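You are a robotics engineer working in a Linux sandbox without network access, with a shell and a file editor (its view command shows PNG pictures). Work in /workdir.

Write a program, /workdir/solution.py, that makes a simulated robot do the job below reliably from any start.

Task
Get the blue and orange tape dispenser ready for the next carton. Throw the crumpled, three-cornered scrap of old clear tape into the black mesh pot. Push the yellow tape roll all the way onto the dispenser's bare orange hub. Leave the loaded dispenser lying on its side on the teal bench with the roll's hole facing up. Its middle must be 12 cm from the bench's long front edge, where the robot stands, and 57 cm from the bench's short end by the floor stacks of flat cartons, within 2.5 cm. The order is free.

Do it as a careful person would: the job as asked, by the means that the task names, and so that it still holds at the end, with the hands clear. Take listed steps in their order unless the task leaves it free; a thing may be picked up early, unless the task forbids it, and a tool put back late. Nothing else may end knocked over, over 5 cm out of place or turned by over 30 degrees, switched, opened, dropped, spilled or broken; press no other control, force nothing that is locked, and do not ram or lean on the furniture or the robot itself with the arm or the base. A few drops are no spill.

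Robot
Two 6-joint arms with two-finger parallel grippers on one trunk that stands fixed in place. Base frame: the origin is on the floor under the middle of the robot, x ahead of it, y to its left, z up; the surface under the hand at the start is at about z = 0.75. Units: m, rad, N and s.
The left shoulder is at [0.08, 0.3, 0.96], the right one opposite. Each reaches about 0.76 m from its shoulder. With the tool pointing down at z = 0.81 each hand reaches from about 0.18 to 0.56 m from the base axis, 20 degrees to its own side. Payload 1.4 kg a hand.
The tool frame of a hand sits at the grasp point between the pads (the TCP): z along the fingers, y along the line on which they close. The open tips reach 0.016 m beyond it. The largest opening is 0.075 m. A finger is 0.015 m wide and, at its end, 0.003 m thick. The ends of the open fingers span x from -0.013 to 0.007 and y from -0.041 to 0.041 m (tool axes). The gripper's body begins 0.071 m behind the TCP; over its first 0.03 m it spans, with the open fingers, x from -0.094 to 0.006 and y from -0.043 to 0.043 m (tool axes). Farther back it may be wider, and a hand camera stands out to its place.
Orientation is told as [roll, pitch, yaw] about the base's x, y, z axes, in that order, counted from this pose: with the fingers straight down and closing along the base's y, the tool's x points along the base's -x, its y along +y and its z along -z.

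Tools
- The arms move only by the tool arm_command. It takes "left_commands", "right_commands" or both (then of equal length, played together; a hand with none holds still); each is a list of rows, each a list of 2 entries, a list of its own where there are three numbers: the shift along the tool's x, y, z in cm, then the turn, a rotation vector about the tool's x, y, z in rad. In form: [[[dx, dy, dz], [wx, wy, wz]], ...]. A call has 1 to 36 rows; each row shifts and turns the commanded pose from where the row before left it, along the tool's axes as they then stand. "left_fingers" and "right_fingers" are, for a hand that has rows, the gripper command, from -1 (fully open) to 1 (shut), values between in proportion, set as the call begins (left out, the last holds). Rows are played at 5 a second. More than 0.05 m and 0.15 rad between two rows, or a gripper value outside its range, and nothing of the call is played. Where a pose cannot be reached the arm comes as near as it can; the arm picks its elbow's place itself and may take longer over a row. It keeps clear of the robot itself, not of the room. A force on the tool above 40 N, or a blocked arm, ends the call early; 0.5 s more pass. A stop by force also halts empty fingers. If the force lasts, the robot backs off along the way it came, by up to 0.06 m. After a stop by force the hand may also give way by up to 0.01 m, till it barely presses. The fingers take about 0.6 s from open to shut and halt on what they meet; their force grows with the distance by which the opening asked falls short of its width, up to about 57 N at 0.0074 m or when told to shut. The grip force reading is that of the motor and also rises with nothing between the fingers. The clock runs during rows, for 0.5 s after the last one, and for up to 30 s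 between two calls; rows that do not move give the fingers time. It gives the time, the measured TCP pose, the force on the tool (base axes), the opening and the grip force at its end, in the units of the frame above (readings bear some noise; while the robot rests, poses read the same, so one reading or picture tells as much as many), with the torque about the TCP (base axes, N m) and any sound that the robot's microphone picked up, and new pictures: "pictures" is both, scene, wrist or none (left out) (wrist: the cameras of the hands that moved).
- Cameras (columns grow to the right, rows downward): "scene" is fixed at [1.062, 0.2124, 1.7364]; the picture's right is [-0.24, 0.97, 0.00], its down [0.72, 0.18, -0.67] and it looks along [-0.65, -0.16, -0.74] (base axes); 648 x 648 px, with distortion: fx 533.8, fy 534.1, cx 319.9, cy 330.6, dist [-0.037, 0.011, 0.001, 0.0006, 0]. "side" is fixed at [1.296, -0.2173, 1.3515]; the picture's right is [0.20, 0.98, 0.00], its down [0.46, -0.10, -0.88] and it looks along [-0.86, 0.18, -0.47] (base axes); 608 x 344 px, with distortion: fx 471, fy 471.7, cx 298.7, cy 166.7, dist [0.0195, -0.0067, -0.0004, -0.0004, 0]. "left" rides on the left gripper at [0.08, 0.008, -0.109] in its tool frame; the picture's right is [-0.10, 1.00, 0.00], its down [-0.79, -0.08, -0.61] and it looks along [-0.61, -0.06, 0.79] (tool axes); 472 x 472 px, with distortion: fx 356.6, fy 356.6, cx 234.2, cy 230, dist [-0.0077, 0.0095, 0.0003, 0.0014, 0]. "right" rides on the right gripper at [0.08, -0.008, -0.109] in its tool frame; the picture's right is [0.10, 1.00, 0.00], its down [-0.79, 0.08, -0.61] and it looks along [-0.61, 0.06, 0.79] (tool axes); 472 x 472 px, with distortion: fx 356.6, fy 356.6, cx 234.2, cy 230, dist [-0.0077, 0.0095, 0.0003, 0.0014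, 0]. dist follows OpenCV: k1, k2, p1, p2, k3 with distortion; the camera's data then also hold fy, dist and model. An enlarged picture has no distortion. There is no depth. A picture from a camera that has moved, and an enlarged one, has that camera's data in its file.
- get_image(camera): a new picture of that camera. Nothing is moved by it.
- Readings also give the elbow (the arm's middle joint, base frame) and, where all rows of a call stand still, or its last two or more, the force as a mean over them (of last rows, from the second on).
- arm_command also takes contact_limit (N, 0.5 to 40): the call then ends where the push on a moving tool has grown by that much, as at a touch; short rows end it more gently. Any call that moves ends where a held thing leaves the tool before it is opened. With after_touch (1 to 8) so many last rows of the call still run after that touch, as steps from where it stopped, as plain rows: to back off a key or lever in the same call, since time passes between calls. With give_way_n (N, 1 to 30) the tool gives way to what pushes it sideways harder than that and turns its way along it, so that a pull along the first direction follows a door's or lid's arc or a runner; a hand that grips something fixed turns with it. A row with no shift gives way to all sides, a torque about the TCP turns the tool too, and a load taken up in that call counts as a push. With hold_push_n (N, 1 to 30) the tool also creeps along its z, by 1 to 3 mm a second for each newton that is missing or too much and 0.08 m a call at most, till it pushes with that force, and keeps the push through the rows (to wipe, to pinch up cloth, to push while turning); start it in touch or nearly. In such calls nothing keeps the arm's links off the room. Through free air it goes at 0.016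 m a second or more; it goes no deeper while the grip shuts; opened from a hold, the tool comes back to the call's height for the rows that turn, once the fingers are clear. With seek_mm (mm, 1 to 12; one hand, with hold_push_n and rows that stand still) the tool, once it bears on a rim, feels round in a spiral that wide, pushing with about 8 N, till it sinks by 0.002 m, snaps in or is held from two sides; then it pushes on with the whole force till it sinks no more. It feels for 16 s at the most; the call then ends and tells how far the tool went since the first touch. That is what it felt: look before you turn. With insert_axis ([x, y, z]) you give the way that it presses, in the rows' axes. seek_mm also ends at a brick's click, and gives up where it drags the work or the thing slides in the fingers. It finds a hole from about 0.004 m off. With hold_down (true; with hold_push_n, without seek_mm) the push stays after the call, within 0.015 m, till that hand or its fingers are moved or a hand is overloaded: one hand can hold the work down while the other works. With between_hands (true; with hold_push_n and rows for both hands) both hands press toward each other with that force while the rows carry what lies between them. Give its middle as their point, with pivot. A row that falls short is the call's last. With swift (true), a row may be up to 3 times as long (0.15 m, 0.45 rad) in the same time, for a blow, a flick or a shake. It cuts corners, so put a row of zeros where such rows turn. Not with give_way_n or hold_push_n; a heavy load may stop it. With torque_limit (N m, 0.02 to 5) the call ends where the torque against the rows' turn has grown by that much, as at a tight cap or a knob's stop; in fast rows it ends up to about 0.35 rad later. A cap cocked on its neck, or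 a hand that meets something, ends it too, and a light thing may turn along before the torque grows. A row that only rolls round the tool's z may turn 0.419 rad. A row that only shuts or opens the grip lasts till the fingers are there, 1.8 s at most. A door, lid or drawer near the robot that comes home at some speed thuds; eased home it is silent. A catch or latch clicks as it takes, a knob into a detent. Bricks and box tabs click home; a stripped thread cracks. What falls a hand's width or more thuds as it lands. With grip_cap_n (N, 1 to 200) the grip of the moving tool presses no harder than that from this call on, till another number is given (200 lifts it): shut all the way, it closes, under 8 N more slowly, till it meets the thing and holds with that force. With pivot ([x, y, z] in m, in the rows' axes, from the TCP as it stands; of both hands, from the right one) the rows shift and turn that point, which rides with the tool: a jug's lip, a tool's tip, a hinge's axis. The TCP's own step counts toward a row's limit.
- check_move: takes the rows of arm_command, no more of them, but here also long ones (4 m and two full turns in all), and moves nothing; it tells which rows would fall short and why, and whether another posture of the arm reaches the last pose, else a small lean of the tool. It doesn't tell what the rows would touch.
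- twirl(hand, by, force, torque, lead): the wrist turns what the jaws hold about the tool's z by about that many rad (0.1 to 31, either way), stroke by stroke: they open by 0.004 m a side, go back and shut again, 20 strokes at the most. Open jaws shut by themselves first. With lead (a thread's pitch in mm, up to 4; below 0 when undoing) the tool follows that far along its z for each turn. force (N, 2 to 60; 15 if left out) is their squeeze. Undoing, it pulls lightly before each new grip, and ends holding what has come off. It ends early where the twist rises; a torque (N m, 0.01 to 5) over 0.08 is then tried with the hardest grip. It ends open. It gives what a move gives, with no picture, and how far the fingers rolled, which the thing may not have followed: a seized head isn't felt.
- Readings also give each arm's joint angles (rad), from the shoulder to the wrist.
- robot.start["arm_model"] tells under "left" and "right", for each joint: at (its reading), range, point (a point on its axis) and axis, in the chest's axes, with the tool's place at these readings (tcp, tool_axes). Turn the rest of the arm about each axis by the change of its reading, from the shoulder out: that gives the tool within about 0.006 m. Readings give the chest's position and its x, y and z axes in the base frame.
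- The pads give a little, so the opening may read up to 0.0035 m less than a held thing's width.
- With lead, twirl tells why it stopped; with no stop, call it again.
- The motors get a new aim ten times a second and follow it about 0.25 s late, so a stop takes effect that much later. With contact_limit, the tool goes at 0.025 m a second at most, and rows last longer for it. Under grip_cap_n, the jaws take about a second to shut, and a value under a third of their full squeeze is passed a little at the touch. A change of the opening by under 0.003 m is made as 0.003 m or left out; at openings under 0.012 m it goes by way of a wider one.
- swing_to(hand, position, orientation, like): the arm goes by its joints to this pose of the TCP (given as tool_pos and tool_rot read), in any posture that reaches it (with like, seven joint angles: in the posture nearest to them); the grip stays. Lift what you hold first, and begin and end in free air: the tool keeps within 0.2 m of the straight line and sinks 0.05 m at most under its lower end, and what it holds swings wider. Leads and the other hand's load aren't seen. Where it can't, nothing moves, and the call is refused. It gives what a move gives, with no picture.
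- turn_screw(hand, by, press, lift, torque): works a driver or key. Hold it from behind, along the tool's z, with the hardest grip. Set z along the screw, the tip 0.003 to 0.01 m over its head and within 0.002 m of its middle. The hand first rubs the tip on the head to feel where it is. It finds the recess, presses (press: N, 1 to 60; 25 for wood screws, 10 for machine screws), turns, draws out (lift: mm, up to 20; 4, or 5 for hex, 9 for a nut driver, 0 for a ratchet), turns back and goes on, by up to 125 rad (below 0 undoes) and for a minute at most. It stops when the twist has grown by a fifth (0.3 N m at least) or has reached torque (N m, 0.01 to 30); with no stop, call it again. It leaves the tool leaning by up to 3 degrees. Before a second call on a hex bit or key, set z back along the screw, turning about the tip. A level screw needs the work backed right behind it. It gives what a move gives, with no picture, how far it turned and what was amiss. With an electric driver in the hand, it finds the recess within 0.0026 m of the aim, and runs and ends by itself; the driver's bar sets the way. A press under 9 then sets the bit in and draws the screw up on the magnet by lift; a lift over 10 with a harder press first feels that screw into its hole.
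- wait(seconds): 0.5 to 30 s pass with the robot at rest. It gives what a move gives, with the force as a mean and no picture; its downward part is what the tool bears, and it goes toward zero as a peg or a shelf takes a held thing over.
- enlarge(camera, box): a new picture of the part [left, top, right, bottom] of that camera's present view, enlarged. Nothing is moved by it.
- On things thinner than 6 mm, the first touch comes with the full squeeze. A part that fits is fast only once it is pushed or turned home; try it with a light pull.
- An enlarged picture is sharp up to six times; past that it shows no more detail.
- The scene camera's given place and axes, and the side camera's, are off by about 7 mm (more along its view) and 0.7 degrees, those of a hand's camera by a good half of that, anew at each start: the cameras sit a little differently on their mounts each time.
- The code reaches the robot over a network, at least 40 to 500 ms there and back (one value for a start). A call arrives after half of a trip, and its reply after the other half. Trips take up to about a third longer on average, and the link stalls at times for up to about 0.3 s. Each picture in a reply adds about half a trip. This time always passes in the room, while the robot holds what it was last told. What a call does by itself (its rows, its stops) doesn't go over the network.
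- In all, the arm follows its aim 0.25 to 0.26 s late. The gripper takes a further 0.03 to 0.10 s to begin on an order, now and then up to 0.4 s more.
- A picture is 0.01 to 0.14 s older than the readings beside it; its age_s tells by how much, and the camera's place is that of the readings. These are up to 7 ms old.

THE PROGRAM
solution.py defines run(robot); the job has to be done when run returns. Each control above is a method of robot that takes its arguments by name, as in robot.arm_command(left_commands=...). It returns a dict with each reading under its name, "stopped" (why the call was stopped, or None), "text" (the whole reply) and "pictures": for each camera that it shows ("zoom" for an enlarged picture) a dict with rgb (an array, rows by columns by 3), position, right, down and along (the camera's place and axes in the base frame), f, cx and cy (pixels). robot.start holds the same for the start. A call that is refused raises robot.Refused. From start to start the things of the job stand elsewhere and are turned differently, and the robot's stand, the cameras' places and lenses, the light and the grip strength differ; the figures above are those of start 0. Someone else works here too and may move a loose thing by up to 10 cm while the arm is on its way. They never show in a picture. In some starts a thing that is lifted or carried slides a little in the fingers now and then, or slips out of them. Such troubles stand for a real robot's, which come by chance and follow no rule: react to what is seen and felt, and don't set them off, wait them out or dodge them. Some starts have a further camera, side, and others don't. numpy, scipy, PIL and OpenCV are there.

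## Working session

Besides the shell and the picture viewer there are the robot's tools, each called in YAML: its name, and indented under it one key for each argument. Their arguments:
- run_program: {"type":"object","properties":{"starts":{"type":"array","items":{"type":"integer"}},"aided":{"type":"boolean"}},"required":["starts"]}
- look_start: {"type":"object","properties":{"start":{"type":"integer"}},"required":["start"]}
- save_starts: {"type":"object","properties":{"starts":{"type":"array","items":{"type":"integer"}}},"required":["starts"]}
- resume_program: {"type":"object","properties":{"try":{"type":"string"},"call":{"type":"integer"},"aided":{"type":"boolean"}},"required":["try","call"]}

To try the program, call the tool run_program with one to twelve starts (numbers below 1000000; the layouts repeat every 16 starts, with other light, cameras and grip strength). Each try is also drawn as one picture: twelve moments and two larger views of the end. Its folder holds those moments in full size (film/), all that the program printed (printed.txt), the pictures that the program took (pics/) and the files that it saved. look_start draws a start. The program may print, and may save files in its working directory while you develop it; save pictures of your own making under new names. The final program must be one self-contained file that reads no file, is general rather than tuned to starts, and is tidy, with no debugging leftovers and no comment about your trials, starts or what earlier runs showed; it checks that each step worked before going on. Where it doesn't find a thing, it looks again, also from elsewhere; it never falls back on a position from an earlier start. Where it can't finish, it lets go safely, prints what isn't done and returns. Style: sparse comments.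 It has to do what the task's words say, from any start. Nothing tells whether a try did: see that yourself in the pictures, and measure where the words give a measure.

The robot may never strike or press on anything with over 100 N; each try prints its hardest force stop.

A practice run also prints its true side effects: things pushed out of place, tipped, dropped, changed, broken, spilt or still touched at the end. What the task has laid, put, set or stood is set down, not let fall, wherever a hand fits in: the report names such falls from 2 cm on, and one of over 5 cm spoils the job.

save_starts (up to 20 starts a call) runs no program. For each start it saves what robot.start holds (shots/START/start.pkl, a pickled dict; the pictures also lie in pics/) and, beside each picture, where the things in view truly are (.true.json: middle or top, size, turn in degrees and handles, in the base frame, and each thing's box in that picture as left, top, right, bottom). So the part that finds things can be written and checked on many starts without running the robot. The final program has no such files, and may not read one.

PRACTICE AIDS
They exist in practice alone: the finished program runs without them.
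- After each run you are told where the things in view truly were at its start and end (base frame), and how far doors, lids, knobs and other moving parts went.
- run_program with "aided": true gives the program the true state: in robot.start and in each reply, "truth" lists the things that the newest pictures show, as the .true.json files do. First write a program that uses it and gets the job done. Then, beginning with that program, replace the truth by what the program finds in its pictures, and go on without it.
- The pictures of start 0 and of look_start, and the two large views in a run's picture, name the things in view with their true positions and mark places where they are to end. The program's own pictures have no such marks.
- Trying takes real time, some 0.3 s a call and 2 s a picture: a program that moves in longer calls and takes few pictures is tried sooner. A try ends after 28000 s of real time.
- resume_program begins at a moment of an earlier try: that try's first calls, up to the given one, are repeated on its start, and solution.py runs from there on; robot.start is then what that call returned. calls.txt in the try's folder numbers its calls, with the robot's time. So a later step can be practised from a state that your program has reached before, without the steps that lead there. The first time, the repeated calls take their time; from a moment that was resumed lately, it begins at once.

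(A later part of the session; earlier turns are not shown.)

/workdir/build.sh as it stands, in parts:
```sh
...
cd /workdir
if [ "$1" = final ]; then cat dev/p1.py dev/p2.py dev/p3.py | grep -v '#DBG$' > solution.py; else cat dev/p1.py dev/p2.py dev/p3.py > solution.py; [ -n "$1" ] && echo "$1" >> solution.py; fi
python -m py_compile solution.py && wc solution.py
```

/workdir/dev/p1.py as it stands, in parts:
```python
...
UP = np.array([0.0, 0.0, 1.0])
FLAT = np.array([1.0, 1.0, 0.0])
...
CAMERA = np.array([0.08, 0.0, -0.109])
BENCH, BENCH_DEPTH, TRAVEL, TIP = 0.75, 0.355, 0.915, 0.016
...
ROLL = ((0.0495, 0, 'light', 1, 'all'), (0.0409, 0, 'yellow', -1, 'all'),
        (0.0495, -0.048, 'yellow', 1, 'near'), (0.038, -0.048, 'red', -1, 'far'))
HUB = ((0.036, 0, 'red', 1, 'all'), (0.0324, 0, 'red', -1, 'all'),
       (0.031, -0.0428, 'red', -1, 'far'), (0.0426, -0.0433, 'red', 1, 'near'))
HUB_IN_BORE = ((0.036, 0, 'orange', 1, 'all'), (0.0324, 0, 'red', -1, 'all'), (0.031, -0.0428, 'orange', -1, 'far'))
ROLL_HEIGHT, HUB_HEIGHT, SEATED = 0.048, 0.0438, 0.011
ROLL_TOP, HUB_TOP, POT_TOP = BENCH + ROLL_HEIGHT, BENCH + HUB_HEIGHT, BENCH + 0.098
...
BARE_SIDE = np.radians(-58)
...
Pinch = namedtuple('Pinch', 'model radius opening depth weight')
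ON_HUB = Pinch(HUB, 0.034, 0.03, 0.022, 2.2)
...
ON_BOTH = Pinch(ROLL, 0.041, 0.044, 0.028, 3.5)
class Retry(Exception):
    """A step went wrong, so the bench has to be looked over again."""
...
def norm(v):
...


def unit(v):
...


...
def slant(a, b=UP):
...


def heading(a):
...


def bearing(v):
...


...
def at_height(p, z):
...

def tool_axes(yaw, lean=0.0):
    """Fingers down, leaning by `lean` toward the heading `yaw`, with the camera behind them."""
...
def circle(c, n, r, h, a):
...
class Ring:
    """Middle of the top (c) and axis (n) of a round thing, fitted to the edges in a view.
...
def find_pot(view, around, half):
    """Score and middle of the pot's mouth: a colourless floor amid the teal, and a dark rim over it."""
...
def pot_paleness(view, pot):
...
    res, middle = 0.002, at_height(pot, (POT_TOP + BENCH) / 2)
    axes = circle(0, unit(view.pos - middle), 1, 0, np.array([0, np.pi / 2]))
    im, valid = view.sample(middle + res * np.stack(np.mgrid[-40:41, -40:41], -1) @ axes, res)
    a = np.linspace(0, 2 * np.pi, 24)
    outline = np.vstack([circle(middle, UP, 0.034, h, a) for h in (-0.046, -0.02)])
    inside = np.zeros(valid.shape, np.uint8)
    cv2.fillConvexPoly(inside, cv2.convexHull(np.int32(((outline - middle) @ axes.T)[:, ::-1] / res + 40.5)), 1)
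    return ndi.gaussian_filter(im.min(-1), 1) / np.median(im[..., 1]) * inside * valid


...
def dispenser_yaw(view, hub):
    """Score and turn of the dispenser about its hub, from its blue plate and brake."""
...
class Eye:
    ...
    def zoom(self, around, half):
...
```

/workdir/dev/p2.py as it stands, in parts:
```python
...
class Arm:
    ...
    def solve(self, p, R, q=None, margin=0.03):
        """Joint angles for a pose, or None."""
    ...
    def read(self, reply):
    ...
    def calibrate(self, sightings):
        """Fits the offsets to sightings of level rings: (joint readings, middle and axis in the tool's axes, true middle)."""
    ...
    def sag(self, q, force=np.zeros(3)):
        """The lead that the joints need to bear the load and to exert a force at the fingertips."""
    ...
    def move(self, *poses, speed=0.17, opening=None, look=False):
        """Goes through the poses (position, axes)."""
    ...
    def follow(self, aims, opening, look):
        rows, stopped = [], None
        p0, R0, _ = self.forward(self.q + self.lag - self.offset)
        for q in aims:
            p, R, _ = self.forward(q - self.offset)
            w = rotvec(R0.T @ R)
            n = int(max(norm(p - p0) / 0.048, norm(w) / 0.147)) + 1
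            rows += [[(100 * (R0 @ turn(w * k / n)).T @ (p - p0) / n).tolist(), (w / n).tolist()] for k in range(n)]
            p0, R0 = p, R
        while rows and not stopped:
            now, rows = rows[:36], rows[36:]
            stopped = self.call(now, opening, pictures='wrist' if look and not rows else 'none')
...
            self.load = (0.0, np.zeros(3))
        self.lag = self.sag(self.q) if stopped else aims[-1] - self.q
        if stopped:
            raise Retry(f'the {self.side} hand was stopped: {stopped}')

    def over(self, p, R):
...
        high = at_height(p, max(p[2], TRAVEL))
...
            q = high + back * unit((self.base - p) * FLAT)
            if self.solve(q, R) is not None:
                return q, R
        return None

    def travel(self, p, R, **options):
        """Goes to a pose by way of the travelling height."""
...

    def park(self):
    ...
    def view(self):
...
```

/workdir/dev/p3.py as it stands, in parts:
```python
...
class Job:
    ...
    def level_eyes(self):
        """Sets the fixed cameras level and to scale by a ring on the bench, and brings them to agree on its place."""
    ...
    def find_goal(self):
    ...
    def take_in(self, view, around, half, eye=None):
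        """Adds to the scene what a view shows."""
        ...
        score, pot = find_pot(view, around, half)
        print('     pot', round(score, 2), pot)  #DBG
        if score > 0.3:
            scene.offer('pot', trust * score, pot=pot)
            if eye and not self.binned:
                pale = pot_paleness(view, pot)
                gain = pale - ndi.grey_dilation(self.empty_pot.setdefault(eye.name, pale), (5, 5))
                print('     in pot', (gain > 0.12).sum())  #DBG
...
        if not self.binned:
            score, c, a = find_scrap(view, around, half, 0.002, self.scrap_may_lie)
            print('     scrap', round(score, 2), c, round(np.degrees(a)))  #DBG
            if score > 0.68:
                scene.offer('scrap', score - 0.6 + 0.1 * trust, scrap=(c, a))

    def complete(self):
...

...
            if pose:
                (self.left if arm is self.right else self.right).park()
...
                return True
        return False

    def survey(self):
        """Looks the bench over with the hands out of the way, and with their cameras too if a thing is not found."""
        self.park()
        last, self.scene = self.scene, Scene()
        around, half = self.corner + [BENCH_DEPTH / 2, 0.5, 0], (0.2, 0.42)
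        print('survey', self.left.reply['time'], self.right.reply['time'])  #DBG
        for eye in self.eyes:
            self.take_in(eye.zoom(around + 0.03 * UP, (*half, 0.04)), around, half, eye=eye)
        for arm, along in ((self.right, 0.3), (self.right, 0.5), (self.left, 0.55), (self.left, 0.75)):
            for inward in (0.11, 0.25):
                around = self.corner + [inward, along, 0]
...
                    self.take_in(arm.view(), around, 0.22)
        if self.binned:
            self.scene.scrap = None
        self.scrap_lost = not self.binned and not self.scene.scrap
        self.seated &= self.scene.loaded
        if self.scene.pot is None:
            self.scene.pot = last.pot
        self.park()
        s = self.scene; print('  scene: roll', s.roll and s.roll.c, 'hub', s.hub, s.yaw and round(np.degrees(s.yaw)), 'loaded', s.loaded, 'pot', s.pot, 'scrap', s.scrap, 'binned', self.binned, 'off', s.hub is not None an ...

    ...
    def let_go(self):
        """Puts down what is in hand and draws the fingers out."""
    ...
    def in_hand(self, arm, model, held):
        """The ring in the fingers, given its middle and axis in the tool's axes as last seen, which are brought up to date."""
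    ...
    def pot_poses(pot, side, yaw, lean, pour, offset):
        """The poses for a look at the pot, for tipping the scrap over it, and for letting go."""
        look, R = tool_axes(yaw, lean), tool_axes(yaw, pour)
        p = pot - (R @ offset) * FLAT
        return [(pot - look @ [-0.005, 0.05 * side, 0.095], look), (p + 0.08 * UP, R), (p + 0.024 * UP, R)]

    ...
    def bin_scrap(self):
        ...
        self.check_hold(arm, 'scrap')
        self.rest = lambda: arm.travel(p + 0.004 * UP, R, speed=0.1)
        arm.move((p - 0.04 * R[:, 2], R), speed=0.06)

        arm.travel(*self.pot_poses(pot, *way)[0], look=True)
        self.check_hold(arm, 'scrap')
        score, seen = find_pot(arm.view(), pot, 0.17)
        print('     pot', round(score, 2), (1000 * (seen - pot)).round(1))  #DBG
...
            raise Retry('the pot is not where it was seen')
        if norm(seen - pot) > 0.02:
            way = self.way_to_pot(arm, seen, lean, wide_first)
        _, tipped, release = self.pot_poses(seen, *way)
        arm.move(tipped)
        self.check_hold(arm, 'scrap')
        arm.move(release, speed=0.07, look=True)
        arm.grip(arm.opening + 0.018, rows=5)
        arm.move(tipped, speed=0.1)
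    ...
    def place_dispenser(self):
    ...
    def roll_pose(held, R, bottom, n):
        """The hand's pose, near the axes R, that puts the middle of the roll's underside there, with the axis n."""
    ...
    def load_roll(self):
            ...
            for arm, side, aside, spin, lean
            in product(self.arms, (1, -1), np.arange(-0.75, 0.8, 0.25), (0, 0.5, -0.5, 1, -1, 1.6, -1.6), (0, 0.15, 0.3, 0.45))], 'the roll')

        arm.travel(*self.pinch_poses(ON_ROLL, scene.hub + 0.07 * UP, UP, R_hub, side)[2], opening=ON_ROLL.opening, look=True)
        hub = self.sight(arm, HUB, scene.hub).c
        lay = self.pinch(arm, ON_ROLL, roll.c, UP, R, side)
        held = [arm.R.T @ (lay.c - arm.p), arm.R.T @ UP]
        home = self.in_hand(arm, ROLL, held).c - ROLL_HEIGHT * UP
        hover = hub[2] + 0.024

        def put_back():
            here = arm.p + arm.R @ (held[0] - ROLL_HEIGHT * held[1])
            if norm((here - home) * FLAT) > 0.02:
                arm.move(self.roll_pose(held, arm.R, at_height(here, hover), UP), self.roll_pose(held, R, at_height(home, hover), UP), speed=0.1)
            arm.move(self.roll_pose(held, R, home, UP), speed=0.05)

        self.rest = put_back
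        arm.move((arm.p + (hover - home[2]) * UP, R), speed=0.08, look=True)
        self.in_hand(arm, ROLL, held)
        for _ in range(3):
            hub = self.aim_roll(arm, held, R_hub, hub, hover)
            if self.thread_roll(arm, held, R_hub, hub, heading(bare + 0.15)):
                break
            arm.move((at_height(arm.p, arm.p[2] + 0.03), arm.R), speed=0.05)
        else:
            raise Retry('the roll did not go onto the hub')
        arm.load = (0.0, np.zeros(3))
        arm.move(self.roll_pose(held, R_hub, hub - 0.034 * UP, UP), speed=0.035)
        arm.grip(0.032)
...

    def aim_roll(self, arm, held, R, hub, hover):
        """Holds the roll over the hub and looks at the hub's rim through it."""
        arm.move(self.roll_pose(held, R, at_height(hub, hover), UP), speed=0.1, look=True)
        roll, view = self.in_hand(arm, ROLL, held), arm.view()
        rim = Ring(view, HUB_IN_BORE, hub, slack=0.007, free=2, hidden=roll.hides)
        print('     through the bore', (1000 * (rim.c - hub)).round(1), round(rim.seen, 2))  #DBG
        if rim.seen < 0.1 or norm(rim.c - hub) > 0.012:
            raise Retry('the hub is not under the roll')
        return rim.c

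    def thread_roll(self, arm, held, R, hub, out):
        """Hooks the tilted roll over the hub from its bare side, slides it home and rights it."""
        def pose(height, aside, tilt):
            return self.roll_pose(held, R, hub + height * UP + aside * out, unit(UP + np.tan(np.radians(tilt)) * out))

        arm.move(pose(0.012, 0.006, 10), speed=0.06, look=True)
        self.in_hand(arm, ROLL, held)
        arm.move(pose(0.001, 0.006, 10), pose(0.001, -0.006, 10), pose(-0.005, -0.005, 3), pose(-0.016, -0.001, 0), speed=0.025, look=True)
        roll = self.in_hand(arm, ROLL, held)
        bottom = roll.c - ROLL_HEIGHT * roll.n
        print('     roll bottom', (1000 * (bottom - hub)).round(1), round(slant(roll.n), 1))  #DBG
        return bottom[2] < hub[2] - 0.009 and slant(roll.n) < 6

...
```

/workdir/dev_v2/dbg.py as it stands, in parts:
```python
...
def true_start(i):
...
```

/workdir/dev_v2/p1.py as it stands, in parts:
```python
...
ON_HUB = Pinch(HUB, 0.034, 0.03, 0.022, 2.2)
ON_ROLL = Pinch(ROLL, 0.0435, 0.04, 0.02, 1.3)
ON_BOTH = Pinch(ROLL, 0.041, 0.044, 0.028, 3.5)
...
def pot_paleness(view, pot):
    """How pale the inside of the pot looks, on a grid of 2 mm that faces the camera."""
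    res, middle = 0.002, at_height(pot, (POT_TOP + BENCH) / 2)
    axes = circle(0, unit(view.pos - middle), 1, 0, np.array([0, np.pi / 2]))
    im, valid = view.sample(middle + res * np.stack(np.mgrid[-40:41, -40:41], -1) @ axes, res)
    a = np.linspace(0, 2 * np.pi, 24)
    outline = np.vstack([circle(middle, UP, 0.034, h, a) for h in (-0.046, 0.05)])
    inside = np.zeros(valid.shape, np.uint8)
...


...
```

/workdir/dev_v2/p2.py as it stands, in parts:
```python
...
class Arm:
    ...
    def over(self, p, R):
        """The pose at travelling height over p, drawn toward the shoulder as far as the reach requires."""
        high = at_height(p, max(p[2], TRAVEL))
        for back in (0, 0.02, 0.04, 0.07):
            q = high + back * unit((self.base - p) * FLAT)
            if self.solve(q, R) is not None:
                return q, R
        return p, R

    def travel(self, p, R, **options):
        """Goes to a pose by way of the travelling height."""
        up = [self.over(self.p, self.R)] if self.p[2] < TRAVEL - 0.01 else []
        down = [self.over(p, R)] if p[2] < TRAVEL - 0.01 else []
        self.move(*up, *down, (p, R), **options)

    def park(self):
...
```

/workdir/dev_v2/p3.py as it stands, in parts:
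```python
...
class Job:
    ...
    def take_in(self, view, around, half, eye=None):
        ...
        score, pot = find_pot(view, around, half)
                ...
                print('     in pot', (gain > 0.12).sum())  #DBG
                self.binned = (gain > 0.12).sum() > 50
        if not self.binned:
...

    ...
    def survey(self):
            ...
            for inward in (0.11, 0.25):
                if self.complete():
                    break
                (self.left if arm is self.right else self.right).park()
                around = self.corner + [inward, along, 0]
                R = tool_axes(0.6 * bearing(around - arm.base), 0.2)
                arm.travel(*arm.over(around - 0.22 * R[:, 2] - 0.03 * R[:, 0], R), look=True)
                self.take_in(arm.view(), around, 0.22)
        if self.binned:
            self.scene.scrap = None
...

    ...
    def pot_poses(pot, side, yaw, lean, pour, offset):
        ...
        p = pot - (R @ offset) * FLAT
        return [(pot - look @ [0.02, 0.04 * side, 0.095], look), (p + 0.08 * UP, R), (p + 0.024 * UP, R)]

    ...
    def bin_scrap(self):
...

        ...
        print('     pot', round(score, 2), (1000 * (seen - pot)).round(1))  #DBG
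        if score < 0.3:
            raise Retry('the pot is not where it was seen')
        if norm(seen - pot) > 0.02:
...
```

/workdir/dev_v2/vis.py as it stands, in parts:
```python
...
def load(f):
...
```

View /workdir/v/a.png

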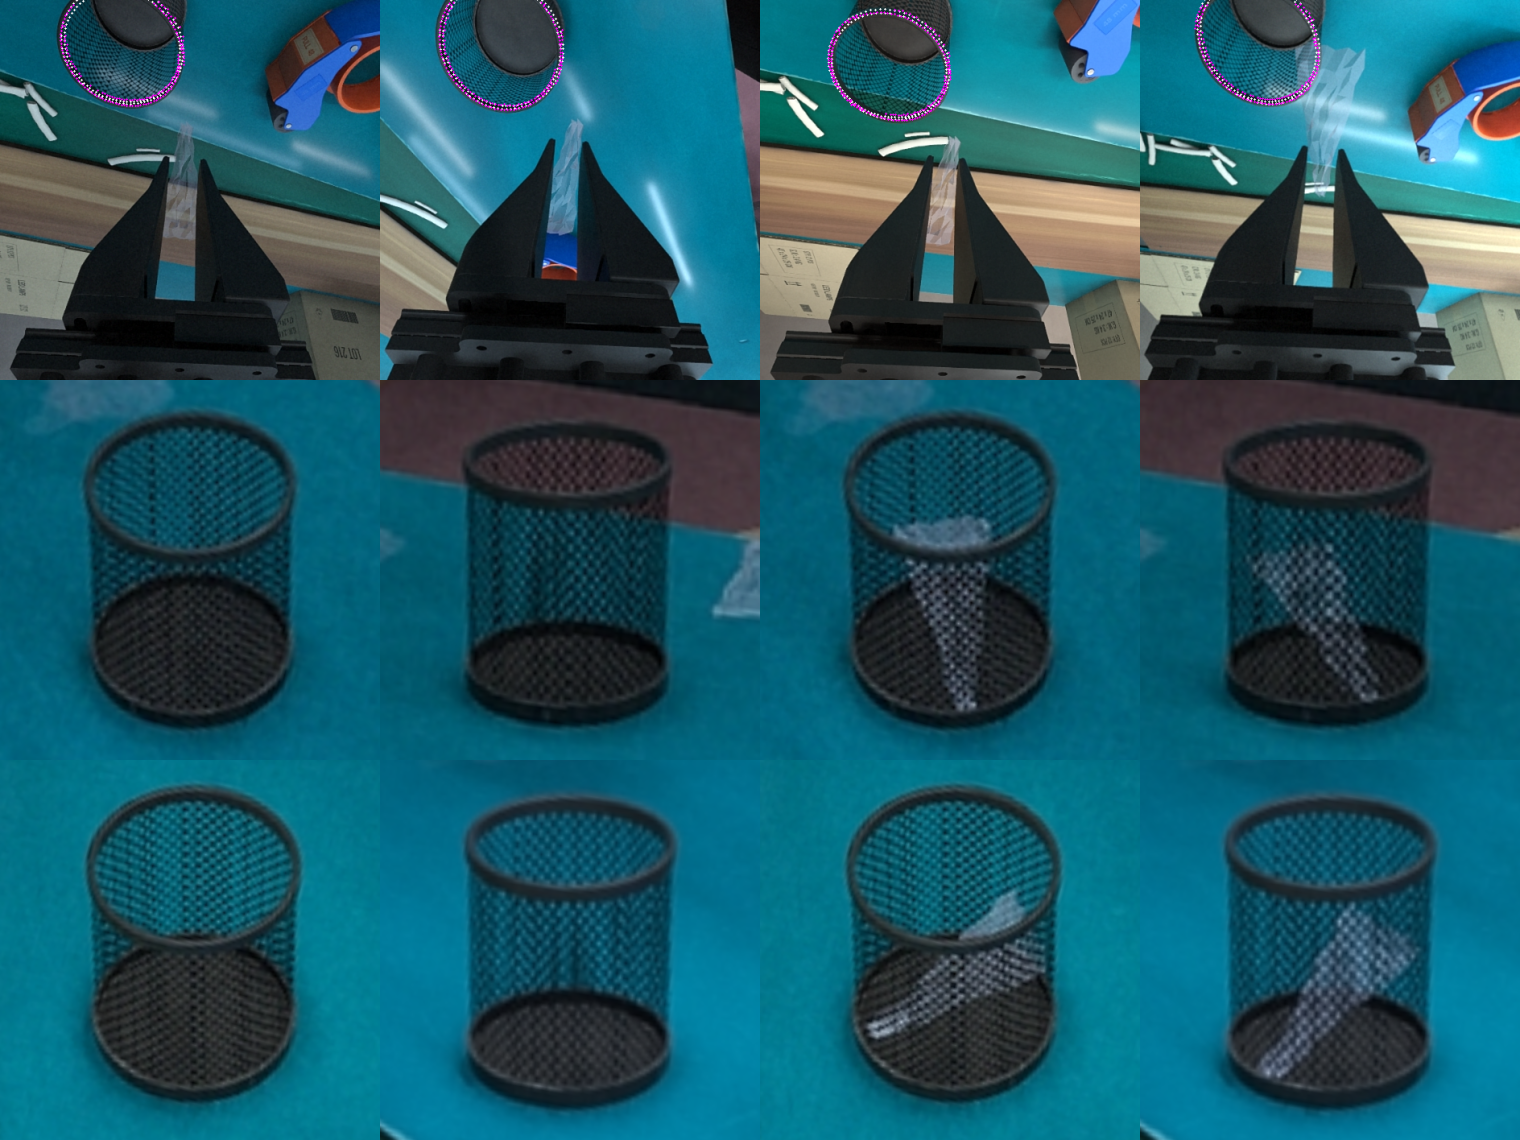

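```bash
cd /workdir && rm -rf dev_v2 && cp -r dev dev_v2 && python - <<'E'
import re
def sub(f,a,b):
    s=open(f).read(); assert s.count(a)==1,(f,a,s.count(a)); open(f,'w').write(s.replace(a,b))
p1,p2,p3='dev/p1.py','dev/p2.py','dev/p3.py'
sub(p1,"ON_ROLL = Pinch(ROLL, 0.0435, 0.04, 0.02, 1.3)","ON_ROLL = Pinch(ROLL, 0.0435, 0.04, 0.017, 1.3)")
sub(p1,'"""How pale the inside of the pot looks, on a grid of 2 mm that faces the camera."""','"""How pale the lower part of the pot looks, on a grid of 2 mm that faces the camera."""')
sub(p1,"for h in (-0.046, 0.05)])","for h in (-0.046, -0.02)])")
sub(p2,"""        self.lag = self.sag(self.q) if stopped else aims[-1] - self.q
        if stopped:
""","""        if stopped and 'left the tool' in stopped:
            self.load = (0.0, np.zeros(3))
        self.lag = self.sag(self.q) if stopped else aims[-1] - self.q
        if stopped:
""")
sub(p2,'''        """The pose at travelling height over p, drawn toward the shoulder as far as the reach requires."""
        high = at_height(p, max(p[2], TRAVEL))
        for back in (0, 0.02, 0.04, 0.07):
            q = high + back * unit((self.base - p) * FLAT)
            if self.solve(q, R) is not None:
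                return q, R
        return p, R
''','''        """The pose at travelling height over p, drawn toward the shoulder as far as the reach requires, or None."""
        high = at_height(p, max(p[2], TRAVEL))
        for back in (0, 0.02, 0.04, 0.07, -0.03):
            q = high + back * unit((self.base - p) * FLAT)
            if self.solve(q, R) is not None:
                return q, R
        return None
''')
sub(p2,'''        up = [self.over(self.p, self.R)] if self.p[2] < TRAVEL - 0.01 else []
        down = [self.over(p, R)] if p[2] < TRAVEL - 0.01 else []
        self.move(*up, *down, (p, R), **options)
''','''        way = [self.over(*pose) for pose in ((self.p, self.R), (p, R)) if pose[0][2] < TRAVEL - 0.01]
        self.move(*filter(None, way), (p, R), **options)
''')
sub(p3,'''                if self.complete():
                    break
                (self.left if arm is self.right else self.right).park()
                around = self.corner + [inward, along, 0]
                R = tool_axes(0.6 * bearing(around - arm.base), 0.2)
                arm.travel(*arm.over(around - 0.22 * R[:, 2] - 0.03 * R[:, 0], R), look=True)
                self.take_in(arm.view(), around, 0.22)
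''','''                around = self.corner + [inward, along, 0]
                if not self.complete() and self.look_over(arm, around):
                    self.take_in(arm.view(), around, 0.22)
''')
sub(p3,'''    def survey(self):
''','''    def look_over(self, arm, place):
        """Brings a hand's camera to bear on a place, if it can reach."""
        for lean in (0.2, 0.45, 0.7):
            R = tool_axes(0.6 * bearing(place - arm.base), lean)
            pose = arm.over(place - 0.22 * R[:, 2] - 0.03 * R[:, 0], R)
            if pose:
                (self.left if arm is self.right else self.right).park()
                arm.travel(*pose, look=True)
                return True
        return False

    def survey(self):
''')
sub(p3,"(pot - look @ [0.02, 0.04 * side, 0.095], look)","(pot - look @ [-0.005, 0.05 * side, 0.095], look)")
sub(p3,'''        if score < 0.3:
            raise Retry('the pot is not where it was seen')''','''        if score < 0.2:
            raise Retry('the pot is not where it was seen')''')
sub(p3,"self.binned = (gain > 0.12).sum() > 50","self.binned = (gain > 0.12).sum() > 30")
E
cat > t6.py <<'E'
for f in 'p1 p2 p3 dbg'.split(): exec(open(f'dev/{f}.py').read())
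import glob,re
print=builtins.print
for s in (101,102,100,107):
    pot=at_height(true_start(s%16)['pen pot']['centre'],POT_TOP)
    fs=sorted(glob.glob(f'runs/014_start{s}/pics/*zoom.png'))
    ref={}; o=[]
    for f in fs[2:]:
        v=load(f); sc,c=find_pot(v,pot,0.05); k=round(v.pos[2],1)
        pale=pot_paleness(v,c); gain=pale-ndi.grey_dilation(ref.setdefault(k,pale),(5,5))
        o.append((float(k),int((gain>0.12).sum()),int((gain>0.08).sum())))
    print(s,o)
E
python t6.py; grep -h "scrap 0\." runs/014_start*/dbg.txt | head -40
```

```text
101 [(1.7, 0, 0), (1.2, 0, 0), (1.7, 0, 0), (1.2, 0, 0), (1.7, 268, 302), (1.2, 220, 239), (1.7, 270, 299), (1.2, 226, 241), (1.7, 266, 298), (1.2, 223, 237), (1.7, 254, 298), (1.2, 222, 239), (1.7, 260, 294), (1.2, 217, 237)]
102 [(1.8, 0, 0), (1.4, 0, 0), (1.8, 0, 0), (1.4, 0, 0), (1.8, 247, 288), (1.4, 256, 272), (1.8, 243, 285), (1.4, 257, 274), (1.8, 242, 281), (1.4, 257, 273)]
100 [(1.5, 0, 0), (1.5, 40, 42), (1.5, 0, 0), (1.5, 40, 42), (1.5, 0, 0), (1.5, 40, 43), (1.5, 0, 0), (1.5, 40, 43), (1.5, 0, 0), (1.5, 40, 43), (1.5, 0, 0), (1.5, 39, 43), (1.5, 0, 0), (1.5, 40, 42), (1.5, 0, 0), (1.5, 40, 43), (1.5, 0, 0), (1.5, 40, 43)]
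107 [(1.5, 0, 0), (1.3, 0, 0), (1.5, 0, 0), (1.3, 0, 0), (1.5, 0, 0), (1.3, 0, 0), (1.5, 0, 0), (1.3, 0, 0), (1.5, 0, 0), (1.3, 0, 0), (1.5, 0, 0), (1.3, 0, 0), (1.5, 0, 0), (1.3, 0, 0), (1.5, 0, 0), (1.3, 0, 0), (1.5, 0, 0), (1.3, 0, 0), (1.5, 0, 0), (1.3, 0, 0)]
     scrap 0.98 [0.308  0.0191 0.755 ] 282
     scrap 0.76 [0.3    0.0271 0.755 ] 264
     scrap 0.98 [0.308  0.0191 0.755 ] 282
     scrap 0.76 [0.302  0.0291 0.755 ] 264
  plan the scrap 0.12 ['right', 0.0, 0.0] [102] [(0, np.float64(0.0))]
     scrap 0.99 [-1. -1.  0.] 0
     scrap 0.98 [0.306  0.0191 0.755 ] 282
     scrap 0.81 [0.3    0.0231 0.755 ] 270
  plan the scrap 0.12 ['right', 0.0, 0.0] [102] [(0, np.float64(0.0))]
     scrap 0.99 [0. 0. 0.] 0
     scrap 0.98 [0.304  0.0191 0.755 ] 282
     scrap 0.85 [0.3    0.0251 0.755 ] 270
  plan the scrap 0.12 ['right', 0.0, 0.0] [102] [(0, np.float64(0.0))]
     scrap 0.99 [0.306  0.0231 0.755 ] 282
     scrap 0.85 [0.302  0.0311 0.755 ] 264
  plan the scrap 0.12 ['right', 0.0, 0.0] [102] [(0, np.float64(0.0))]
     scrap 0.99 [0.302  0.0191 0.755 ] 282
     scrap 0.91 [0.3    0.0231 0.755 ] 270
  plan the scrap 0.12 ['right', 0.0, 0.0] [102] [(0, np.float64(0.0))]
     scrap 0.99 [-1.  0.  0.] 0
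     scrap 0.99 [0.298  0.0211 0.755 ] 282
     scrap 0.95 [0.296  0.0271 0.755 ] 270
  plan the scrap 0.12 ['right', 0.0, 0.0] [102] [(0, np.float64(0.0))]
     scrap 0.98 [0.294  0.0291 0.755 ] 282
     scrap 0.91 [0.296  0.0311 0.755 ] 276
     scrap 0.98 [0.294  0.0271 0.755 ] 282
     scrap 0.79 [0.292  0.0331 0.755 ] 276
     scrap 0.98 [ 0.2416 -0.1993  0.755 ] 204
     scrap 0.9 [ 0.2556 -0.2013  0.755 ] 204
     scrap 0.99 [ 0.2416 -0.1993  0.755 ] 204
     scrap 0.9 [ 0.2556 -0.2013  0.755 ] 204
  plan the scrap 0.84 ['right', 0.0, 0.0] [47] [(0, np.float64(0.0))]
     scrap 0.88 [-2. -1.  0.] 0
  plan the scrap 0.37 ['right', 0.0, 0.0] [42] [(6, np.float64(-0.1))]
     scrap 0.99 [-2. -1.  0.] 0
     scrap 0.99 [ 0.4447 -0.1453  0.755 ] 0
     scrap 0.98 [ 0.4367 -0.1473  0.755 ] 0
     scrap 0.99 [ 0.4447 -0.1453  0.755 ] 0
     scrap 0.98 [ 0.4367 -0.1473  0.755 ] 0
     scrap 0.82 [-8. -3.  0.] 0
```

```bash
cd /workdir && python - <<'E'
def sub(f,a,b):
    s=open(f).read(); assert s.count(a)==1,(f,a,s.count(a)); open(f,'w').write(s.replace(a,b))
p1,p2,p3='dev/p1.py','dev/p2.py','dev/p3.py'
sub(p3,"(gain > 0.12).sum() > 30","(gain > 0.12).sum() > 40")
s=open(p3).read()
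a=s.index("    def aim_roll("); b=s.index("    def thread_roll(")
s=s[:a]+'''    def aim_roll(self, arm, held, R, hub):
        """Holds the roll a little beyond the hub, so that the camera sees the hub's rim past it."""
        beyond = 0.04 * unit(R @ (held[0] - CAMERA) * FLAT)
        arm.move(self.roll_pose(held, R, hub + beyond + HOVER * UP, UP), speed=0.1, look=True)
        roll, view = self.in_hand(arm, ROLL, held), arm.view()
        rims = [Ring(view, HUB, hub + d, slack=0.007, free=3, hidden=roll.hides)
                for d in (0, *circle(0, UP, 0.009, 0, np.arange(4) * np.pi / 2))]
        rim = max(rims, key=lambda rim: rim.seen)
        print('     past the roll', (1000 * (rim.c - hub)).round(1), [round(float(r.seen), 2) for r in rims])  #DBG
        if rim.seen < 0.25 or abs(rim.c[2] - hub[2]) > 0.008:
            raise Retry('the hub is not where it was seen')
        return rim.c

'''+s[b:]
s=s.replace("hub = self.aim_roll(arm, held, R_hub, hub, hover)","hub = self.aim_roll(arm, held, R_hub, hub)").replace("hover = hub[2] + 0.024","hover = hub[2] + HOVER")
open(p3,'w').write(s)
sub(p1,"ROLL_HEIGHT, HUB_HEIGHT, SEATED = 0.048, 0.0438, 0.011","ROLL_HEIGHT, HUB_HEIGHT, SEATED, HOVER = 0.048, 0.0438, 0.011, 0.024")
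E
cat > dev/e6.py <<'E'

class Exp(Job):
    def work(self):
        self.park(); self.level_eyes(); self.find_goal(); self.survey(); self.calibrate()
        self.place_dispenser(); self.let_go(); self.survey()
        self.rng = np.random.default_rng(int(1e6 * self.goal[0]) % 1000)
        self.load_roll()

    def variant(self, name, arm, held, R, hub, yaw):
        if name == 'hook':
            return Job.thread_roll(self, arm, held, R, hub, heading(yaw + BARE_SIDE + 0.15))
        def pose(d): return self.roll_pose(held, R, hub + d, UP)
        arm.move(pose(0.013 * UP), speed=0.06, look=True)
        roll = self.in_hand(arm, ROLL, held)
        fix = hub + 0.013 * UP - (roll.c - ROLL_HEIGHT * roll.n) - 0.0005 * heading(yaw + 0.75)
        if name == 'straight':
            arm.move(pose(fix - 0.016 * UP), speed=0.025, look=True)
        if name.startswith('spiral'):
            rad = float(name[6:]) / 1000
            s = np.linspace(0, 1, 25)[1:]
            arm.move(pose(fix - 0.002 * UP), *[pose(fix + rad * min(1, 1.3 * k) * heading(yaw + 3.9 + 6 * np.pi * k) - (0.003 + 0.006 * k) * UP) for k in s], pose(fix - 0.016 * UP), speed=0.025, look=True)
        roll = self.in_hand(arm, ROLL, held)
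        bottom = roll.c - ROLL_HEIGHT * roll.n
        print('     roll bottom', (1000 * (bottom - hub)).round(1), round(slant(roll.n), 1))
        return bottom[2] < hub[2] - 0.009 and slant(roll.n) < 6

    def thread_roll(self, arm, held, R, hub, out):
        yaw, home = self.scene.yaw, hub
        for k in range(N_TRIALS):
            name = VARIANTS[k % len(VARIANTS)]
            if k % len(VARIANTS) == 0:
                j = k // len(VARIANTS)
                a = self.rng.uniform(-np.pi, np.pi)
                err = ERRS[j % len(ERRS)] * heading(yaw + a) + self.rng.normal(0, 0.001) * UP
            ok = self.variant(name, arm, held, R, hub + err, yaw)
            arm.move((at_height(arm.p, self.roll_pose(held, R, hub + HOVER * UP, UP)[0][2]), arm.R), speed=0.05)
            new = self.aim_roll(arm, held, R, hub)
            _, yaw2 = dispenser_yaw(self.eyes[0].zoom(new, (0.1, 0.1, 0.03)), new) if 0 else (0, yaw)
            print(' RESULT', name, 'err', round(1000 * norm(err[:2]), 1), round(np.degrees(a)), 'z', round(1000 * err[2], 1), ok, 'moved', (1000 * (new - hub)).round(1))
            hub = new
        raise Retry('end of trials')

N_TRIALS, VARIANTS, ERRS = 24, ['hook', 'straight', 'spiral3', 'spiral5'], [0, 0.002, 0.004]
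Job0, Job_ = Job, Exp
def run(robot):
    job = Exp(robot)
    for action in (job.work, job.let_go, job.park):
        try: action()
        except Exception as e: print(repr(e)); isinstance(e, Retry) or traceback.print_exc()
E
./build.sh && cat dev/e6.py >> solution.py && python -m py_compile solution.py
```

```text
 1283  8402 63875 solution.py
```

run_program:
  starts: [1,2,15,107]
  aided: true

```text
start 1: the program ran to its end; ended at 52 s after 23 calls; force stops 0; side effects: none; picture: runs/015_start1/film.png
truly, at the start (base frame, m): crumpled tape scrap middle [0.384, -0.057, 0.755], turned -164.0 degrees; pen pot top [0.43, -0.284, 0.754], turned 39.0 degrees; tape hub middle [0.517, 0.01, 0.773], turned to -0.1 degrees (shut 0.0, open 360.0); tape dispenser middle [0.528, -0.015, 0.78], turned 118.0 degrees; teal bench mat top [0.43, 0.07, 0.75], turned -90.0 degrees; pen pot middle [0.43, -0.284, 0.799], turned 39.0 degrees; marker pen middle [0.5, 0.4, 0.759], turned -90.0 degrees; new tape roll middle [0.45, 0.15, 0.774], turned -90.0 degrees; sleeve offcut middle [0.605, -0.41, 0.751], turned -90.0 degrees; sleeve offcut middle [0.63, -0.339, 0.747], turned -90.0 degrees; sleeve offcut middle [0.632, -0.348, 0.75], turned -89.0 degrees; sleeve offcut middle [0.635, -0.296, 0.747], turned -90.0 degrees; sleeve offcut middle [0.649, -0.395, 0.747], turned -90.0 degrees; sleeve offcut middle [0.671, -0.294, 0.747], turned -90.0 degrees; sleeve snippet middle [0.608, 0.486, 0.751], turned -90.0 degrees; tape brake middle [0.476, -0.012, 0.78], turned to -0.0 degrees (shut 0.0, open 7.0)
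truly, at the end (base frame, m): crumpled tape scrap middle [0.384, -0.057, 0.755], turned -164.0 degrees; pen pot top [0.43, -0.284, 0.754], turned 39.0 degrees; tape hub middle [0.517, 0.01, 0.773], turned to -0.1 degrees (shut 0.0, open 360.0); tape dispenser middle [0.528, -0.015, 0.78], turned 118.0 degrees; teal bench mat top [0.43, 0.07, 0.75], turned -90.0 degrees; pen pot middle [0.43, -0.284, 0.799], turned 39.0 degrees; marker pen middle [0.5, 0.4, 0.759], turned -90.0 degrees; sleeve snippet middle [0.608, 0.486, 0.751], turned -90.0 degrees; sleeve offcut middle [0.605, -0.41, 0.751], turned -90.0 degrees
truly, parts that move: tape hub turns from 0 (shut) to 360 (open) degrees: -0.1 at the start, -0.1 to -0.1 on the way, -0.1 at the end; tape brake turns from 0 (shut) to 7 (open) degrees: -0 at the start, -0 to -0 on the way, -0 at the end; pressure roller turns from 0 (shut) to 360 (open) degrees: 0 at the start, 0 to 0 on the way, 0 at the end
NoWay("there is no clear way to the dispenser's place")

start 2: the program ran to its end; ended at 44 s after 23 calls; force stops 0; side effects: none; picture: runs/015_start2/film.png
truly, at the start (base frame, m): crumpled tape scrap middle [0.327, -0.034, 0.755], turned 10.0 degrees; pen pot top [0.526, -0.232, 0.754], turned 61.0 degrees; tape hub middle [0.513, -0.012, 0.773], turned to -0.1 degrees (shut 0.0, open 360.0); tape dispenser middle [0.524, -0.037, 0.78], turned 118.0 degrees; teal bench mat top [0.43, 0.07, 0.75], turned -90.0 degrees; pen pot middle [0.526, -0.232, 0.799], turned 61.0 degrees; marker pen middle [0.5, 0.4, 0.759], turned -90.0 degrees; new tape roll middle [0.45, 0.15, 0.774], turned -90.0 degrees; sleeve offcut middle [0.605, -0.41, 0.751], turned -90.0 degrees; sleeve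 offcut middle [0.63, -0.339, 0.747], turned -90.0 degrees; sleeve offcut middle [0.632, -0.348, 0.75], turned -89.0 degrees; sleeve offcut middle [0.635, -0.296, 0.747], turned -90.0 degrees; tape brake middle [0.472, -0.034, 0.78], turned to -0.0 degrees (shut 0.0, open 7.0); sleeve offcut middle [0.649, -0.395, 0.747], turned -90.0 degrees; sleeve offcut middle [0.671, -0.294, 0.747], turned -90.0 degrees; sleeve snippet middle [0.608, 0.486, 0.751], turned -90.0 degrees
truly, at the end (base frame, m): crumpled tape scrap middle [0.327, -0.034, 0.755], turned 10.0 degrees; pen pot top [0.526, -0.232, 0.754], turned 61.0 degrees; tape hub middle [0.513, -0.012, 0.773], turned to -0.1 degrees (shut 0.0, open 360.0); tape dispenser middle [0.524, -0.037, 0.78], turned 118.0 degrees; teal bench mat top [0.43, 0.07, 0.75], turned -90.0 degrees; marker pen middle [0.5, 0.4, 0.759], turned -90.0 degrees; pen pot middle [0.526, -0.232, 0.799], turned 61.0 degrees; sleeve snippet middle [0.608, 0.486, 0.751], turned -90.0 degrees; new tape roll middle [0.45, 0.15, 0.774], turned -90.0 degrees; sleeve offcut middle [0.605, -0.41, 0.751], turned -90.0 degrees
truly, parts that move: tape hub turns from 0 (shut) to 360 (open) degrees: -0.1 at the start, -0.1 to -0.1 on the way, -0.1 at the end; tape brake turns from 0 (shut) to 7 (open) degrees: -0 at the start, -0 to -0 on the way, -0 at the end; pressure roller turns from 0 (shut) to 360 (open) degrees: 0 at the start, 0 to 0 on the way, 0 at the end
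NoWay("there is no clear way to the dispenser's place")

start 15: the program ran to its end; ended at 372 s after 142 calls; force stops 0; side effects: none; picture: runs/015_start15/film.png
truly, at the start (base frame, m): crumpled tape scrap middle [0.339, -0.092, 0.755], turned 96.0 degrees; pen pot top [0.498, -0.168, 0.754], turned -78.0 degrees; tape hub middle [0.415, 0.056, 0.773], turned to -0.1 degrees (shut 0.0, open 360.0); tape dispenser middle [0.426, 0.031, 0.78], turned 118.0 degrees; teal bench mat top [0.38, 0.12, 0.75], turned -90.0 degrees; new tape roll middle [0.4, 0.2, 0.774], turned -90.0 degrees; pen pot middle [0.498, -0.168, 0.799], turned -78.0 degrees; marker pen middle [0.45, 0.45, 0.759], turned -90.0 degrees; sleeve offcut middle [0.555, -0.36, 0.751], turned -90.0 degrees; sleeve offcut middle [0.582, -0.298, 0.75], turned -89.0 degrees; sleeve offcut middle [0.58, -0.289, 0.747], turned -90.0 degrees; sleeve offcut middle [0.585, -0.246, 0.747], turned -90.0 degrees; sleeve offcut middle [0.599, -0.345, 0.747], turned -90.0 degrees; sleeve offcut middle [0.621, -0.244, 0.747], turned -90.0 degrees; tape brake middle [0.374, 0.034, 0.78], turned to -0.0 degrees (shut 0.0, open 7.0); sleeve snippet middle [0.558, 0.536, 0.751], turned -90.0 degrees
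truly, at the end (base frame, m): crumpled tape scrap middle [0.339, -0.092, 0.755], turned 96.0 degrees; pen pot top [0.498, -0.168, 0.754], turned -78.0 degrees; tape hub middle [0.298, 0.071, 0.773], turned to 0.2 degrees (shut 0.0, open 360.0); tape dispenser middle [0.312, 0.047, 0.78], turned 125.0 degrees; teal bench mat top [0.38, 0.12, 0.75], turned -90.0 degrees; marker pen middle [0.45, 0.45, 0.759], turned -90.0 degrees; new tape roll middle [0.405, 0.2, 0.774], turned -87.0 degrees; sleeve snippet middle [0.558, 0.536, 0.751], turned -90.0 degrees; sleeve offcut middle [0.555, -0.36, 0.751], turned -90.0 degrees
truly, parts that move: tape hub turns from 0 (shut) to 360 (open) degrees: -0.1 at the start, -0.1 to 5.6 on the way, 0.2 at the end; tape brake turns from 0 (shut) to 7 (open) degrees: -0 at the start, -0 to -0 on the way, -0 at the end; pressure roller turns from 0 (shut) to 360 (open) degrees: 0 at the start, -0.4 to 0 on the way, -0.4 at the end
Retry('end of trials')

start 107: the program ran to its end; ended at 243 s after 90 calls; force stops 0; side effects: none; picture: runs/015_start107/film.png
truly, at the start (base frame, m): crumpled tape scrap middle [0.439, -0.148, 0.755], turned 91.0 degrees; pen pot top [0.461, -0.241, 0.754], turned 83.0 degrees; tape hub middle [0.488, 0.002, 0.773], turned to -0.1 degrees (shut 0.0, open 360.0); tape dispenser middle [0.499, -0.023, 0.78], turned 118.0 degrees; teal bench mat top [0.48, 0.07, 0.75], turned -90.0 degrees; pen pot middle [0.461, -0.241, 0.799], turned 83.0 degrees; new tape roll middle [0.5, 0.15, 0.774], turned -90.0 degrees; marker pen middle [0.55, 0.4, 0.759], turned -90.0 degrees; tape brake middle [0.447, -0.02, 0.78], turned to -0.0 degrees (shut 0.0, open 7.0); sleeve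 offcut middle [0.655, -0.41, 0.751], turned -90.0 degrees; pressure roller middle [0.554, -0.051, 0.78], turned to 0.0 degrees (shut 0.0, open 360.0); sleeve offcut middle [0.68, -0.339, 0.747], turned -90.0 degrees; sleeve offcut middle [0.682, -0.348, 0.75], turned -89.0 degrees; sleeve offcut middle [0.685, -0.296, 0.747], turned -90.0 degrees; sleeve offcut middle [0.699, -0.395, 0.747], turned -90.0 degrees; sleeve snippet middle [0.658, 0.486, 0.751], turned -90.0 degrees
truly, at the end (base frame, m): crumpled tape scrap middle [0.439, -0.148, 0.755], turned 91.0 degrees; pen pot top [0.461, -0.241, 0.754], turned 83.0 degrees; tape hub middle [0.41, 0.008, 0.773], turned to -4.1 degrees (shut 0.0, open 360.0); tape dispenser middle [0.426, -0.014, 0.78], turned 130.0 degrees; teal bench mat top [0.48, 0.07, 0.75], turned -90.0 degrees; pen pot middle [0.461, -0.241, 0.799], turned 83.0 degrees; marker pen middle [0.55, 0.4, 0.759], turned -90.0 degrees
truly, parts that move: tape hub turns from 0 (shut) to 360 (open) degrees: -0.1 at the start, -9.2 to 0.6 on the way, -4.1 at the end; tape brake turns from 0 (shut) to 7 (open) degrees: -0 at the start, -0 to -0 on the way, -0 at the end; pressure roller turns from 0 (shut) to 360 (open) degrees: 0 at the start, 0 to 0.3 on the way, 0.2 at the end
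Retry('the hub is not where it was seen')
```

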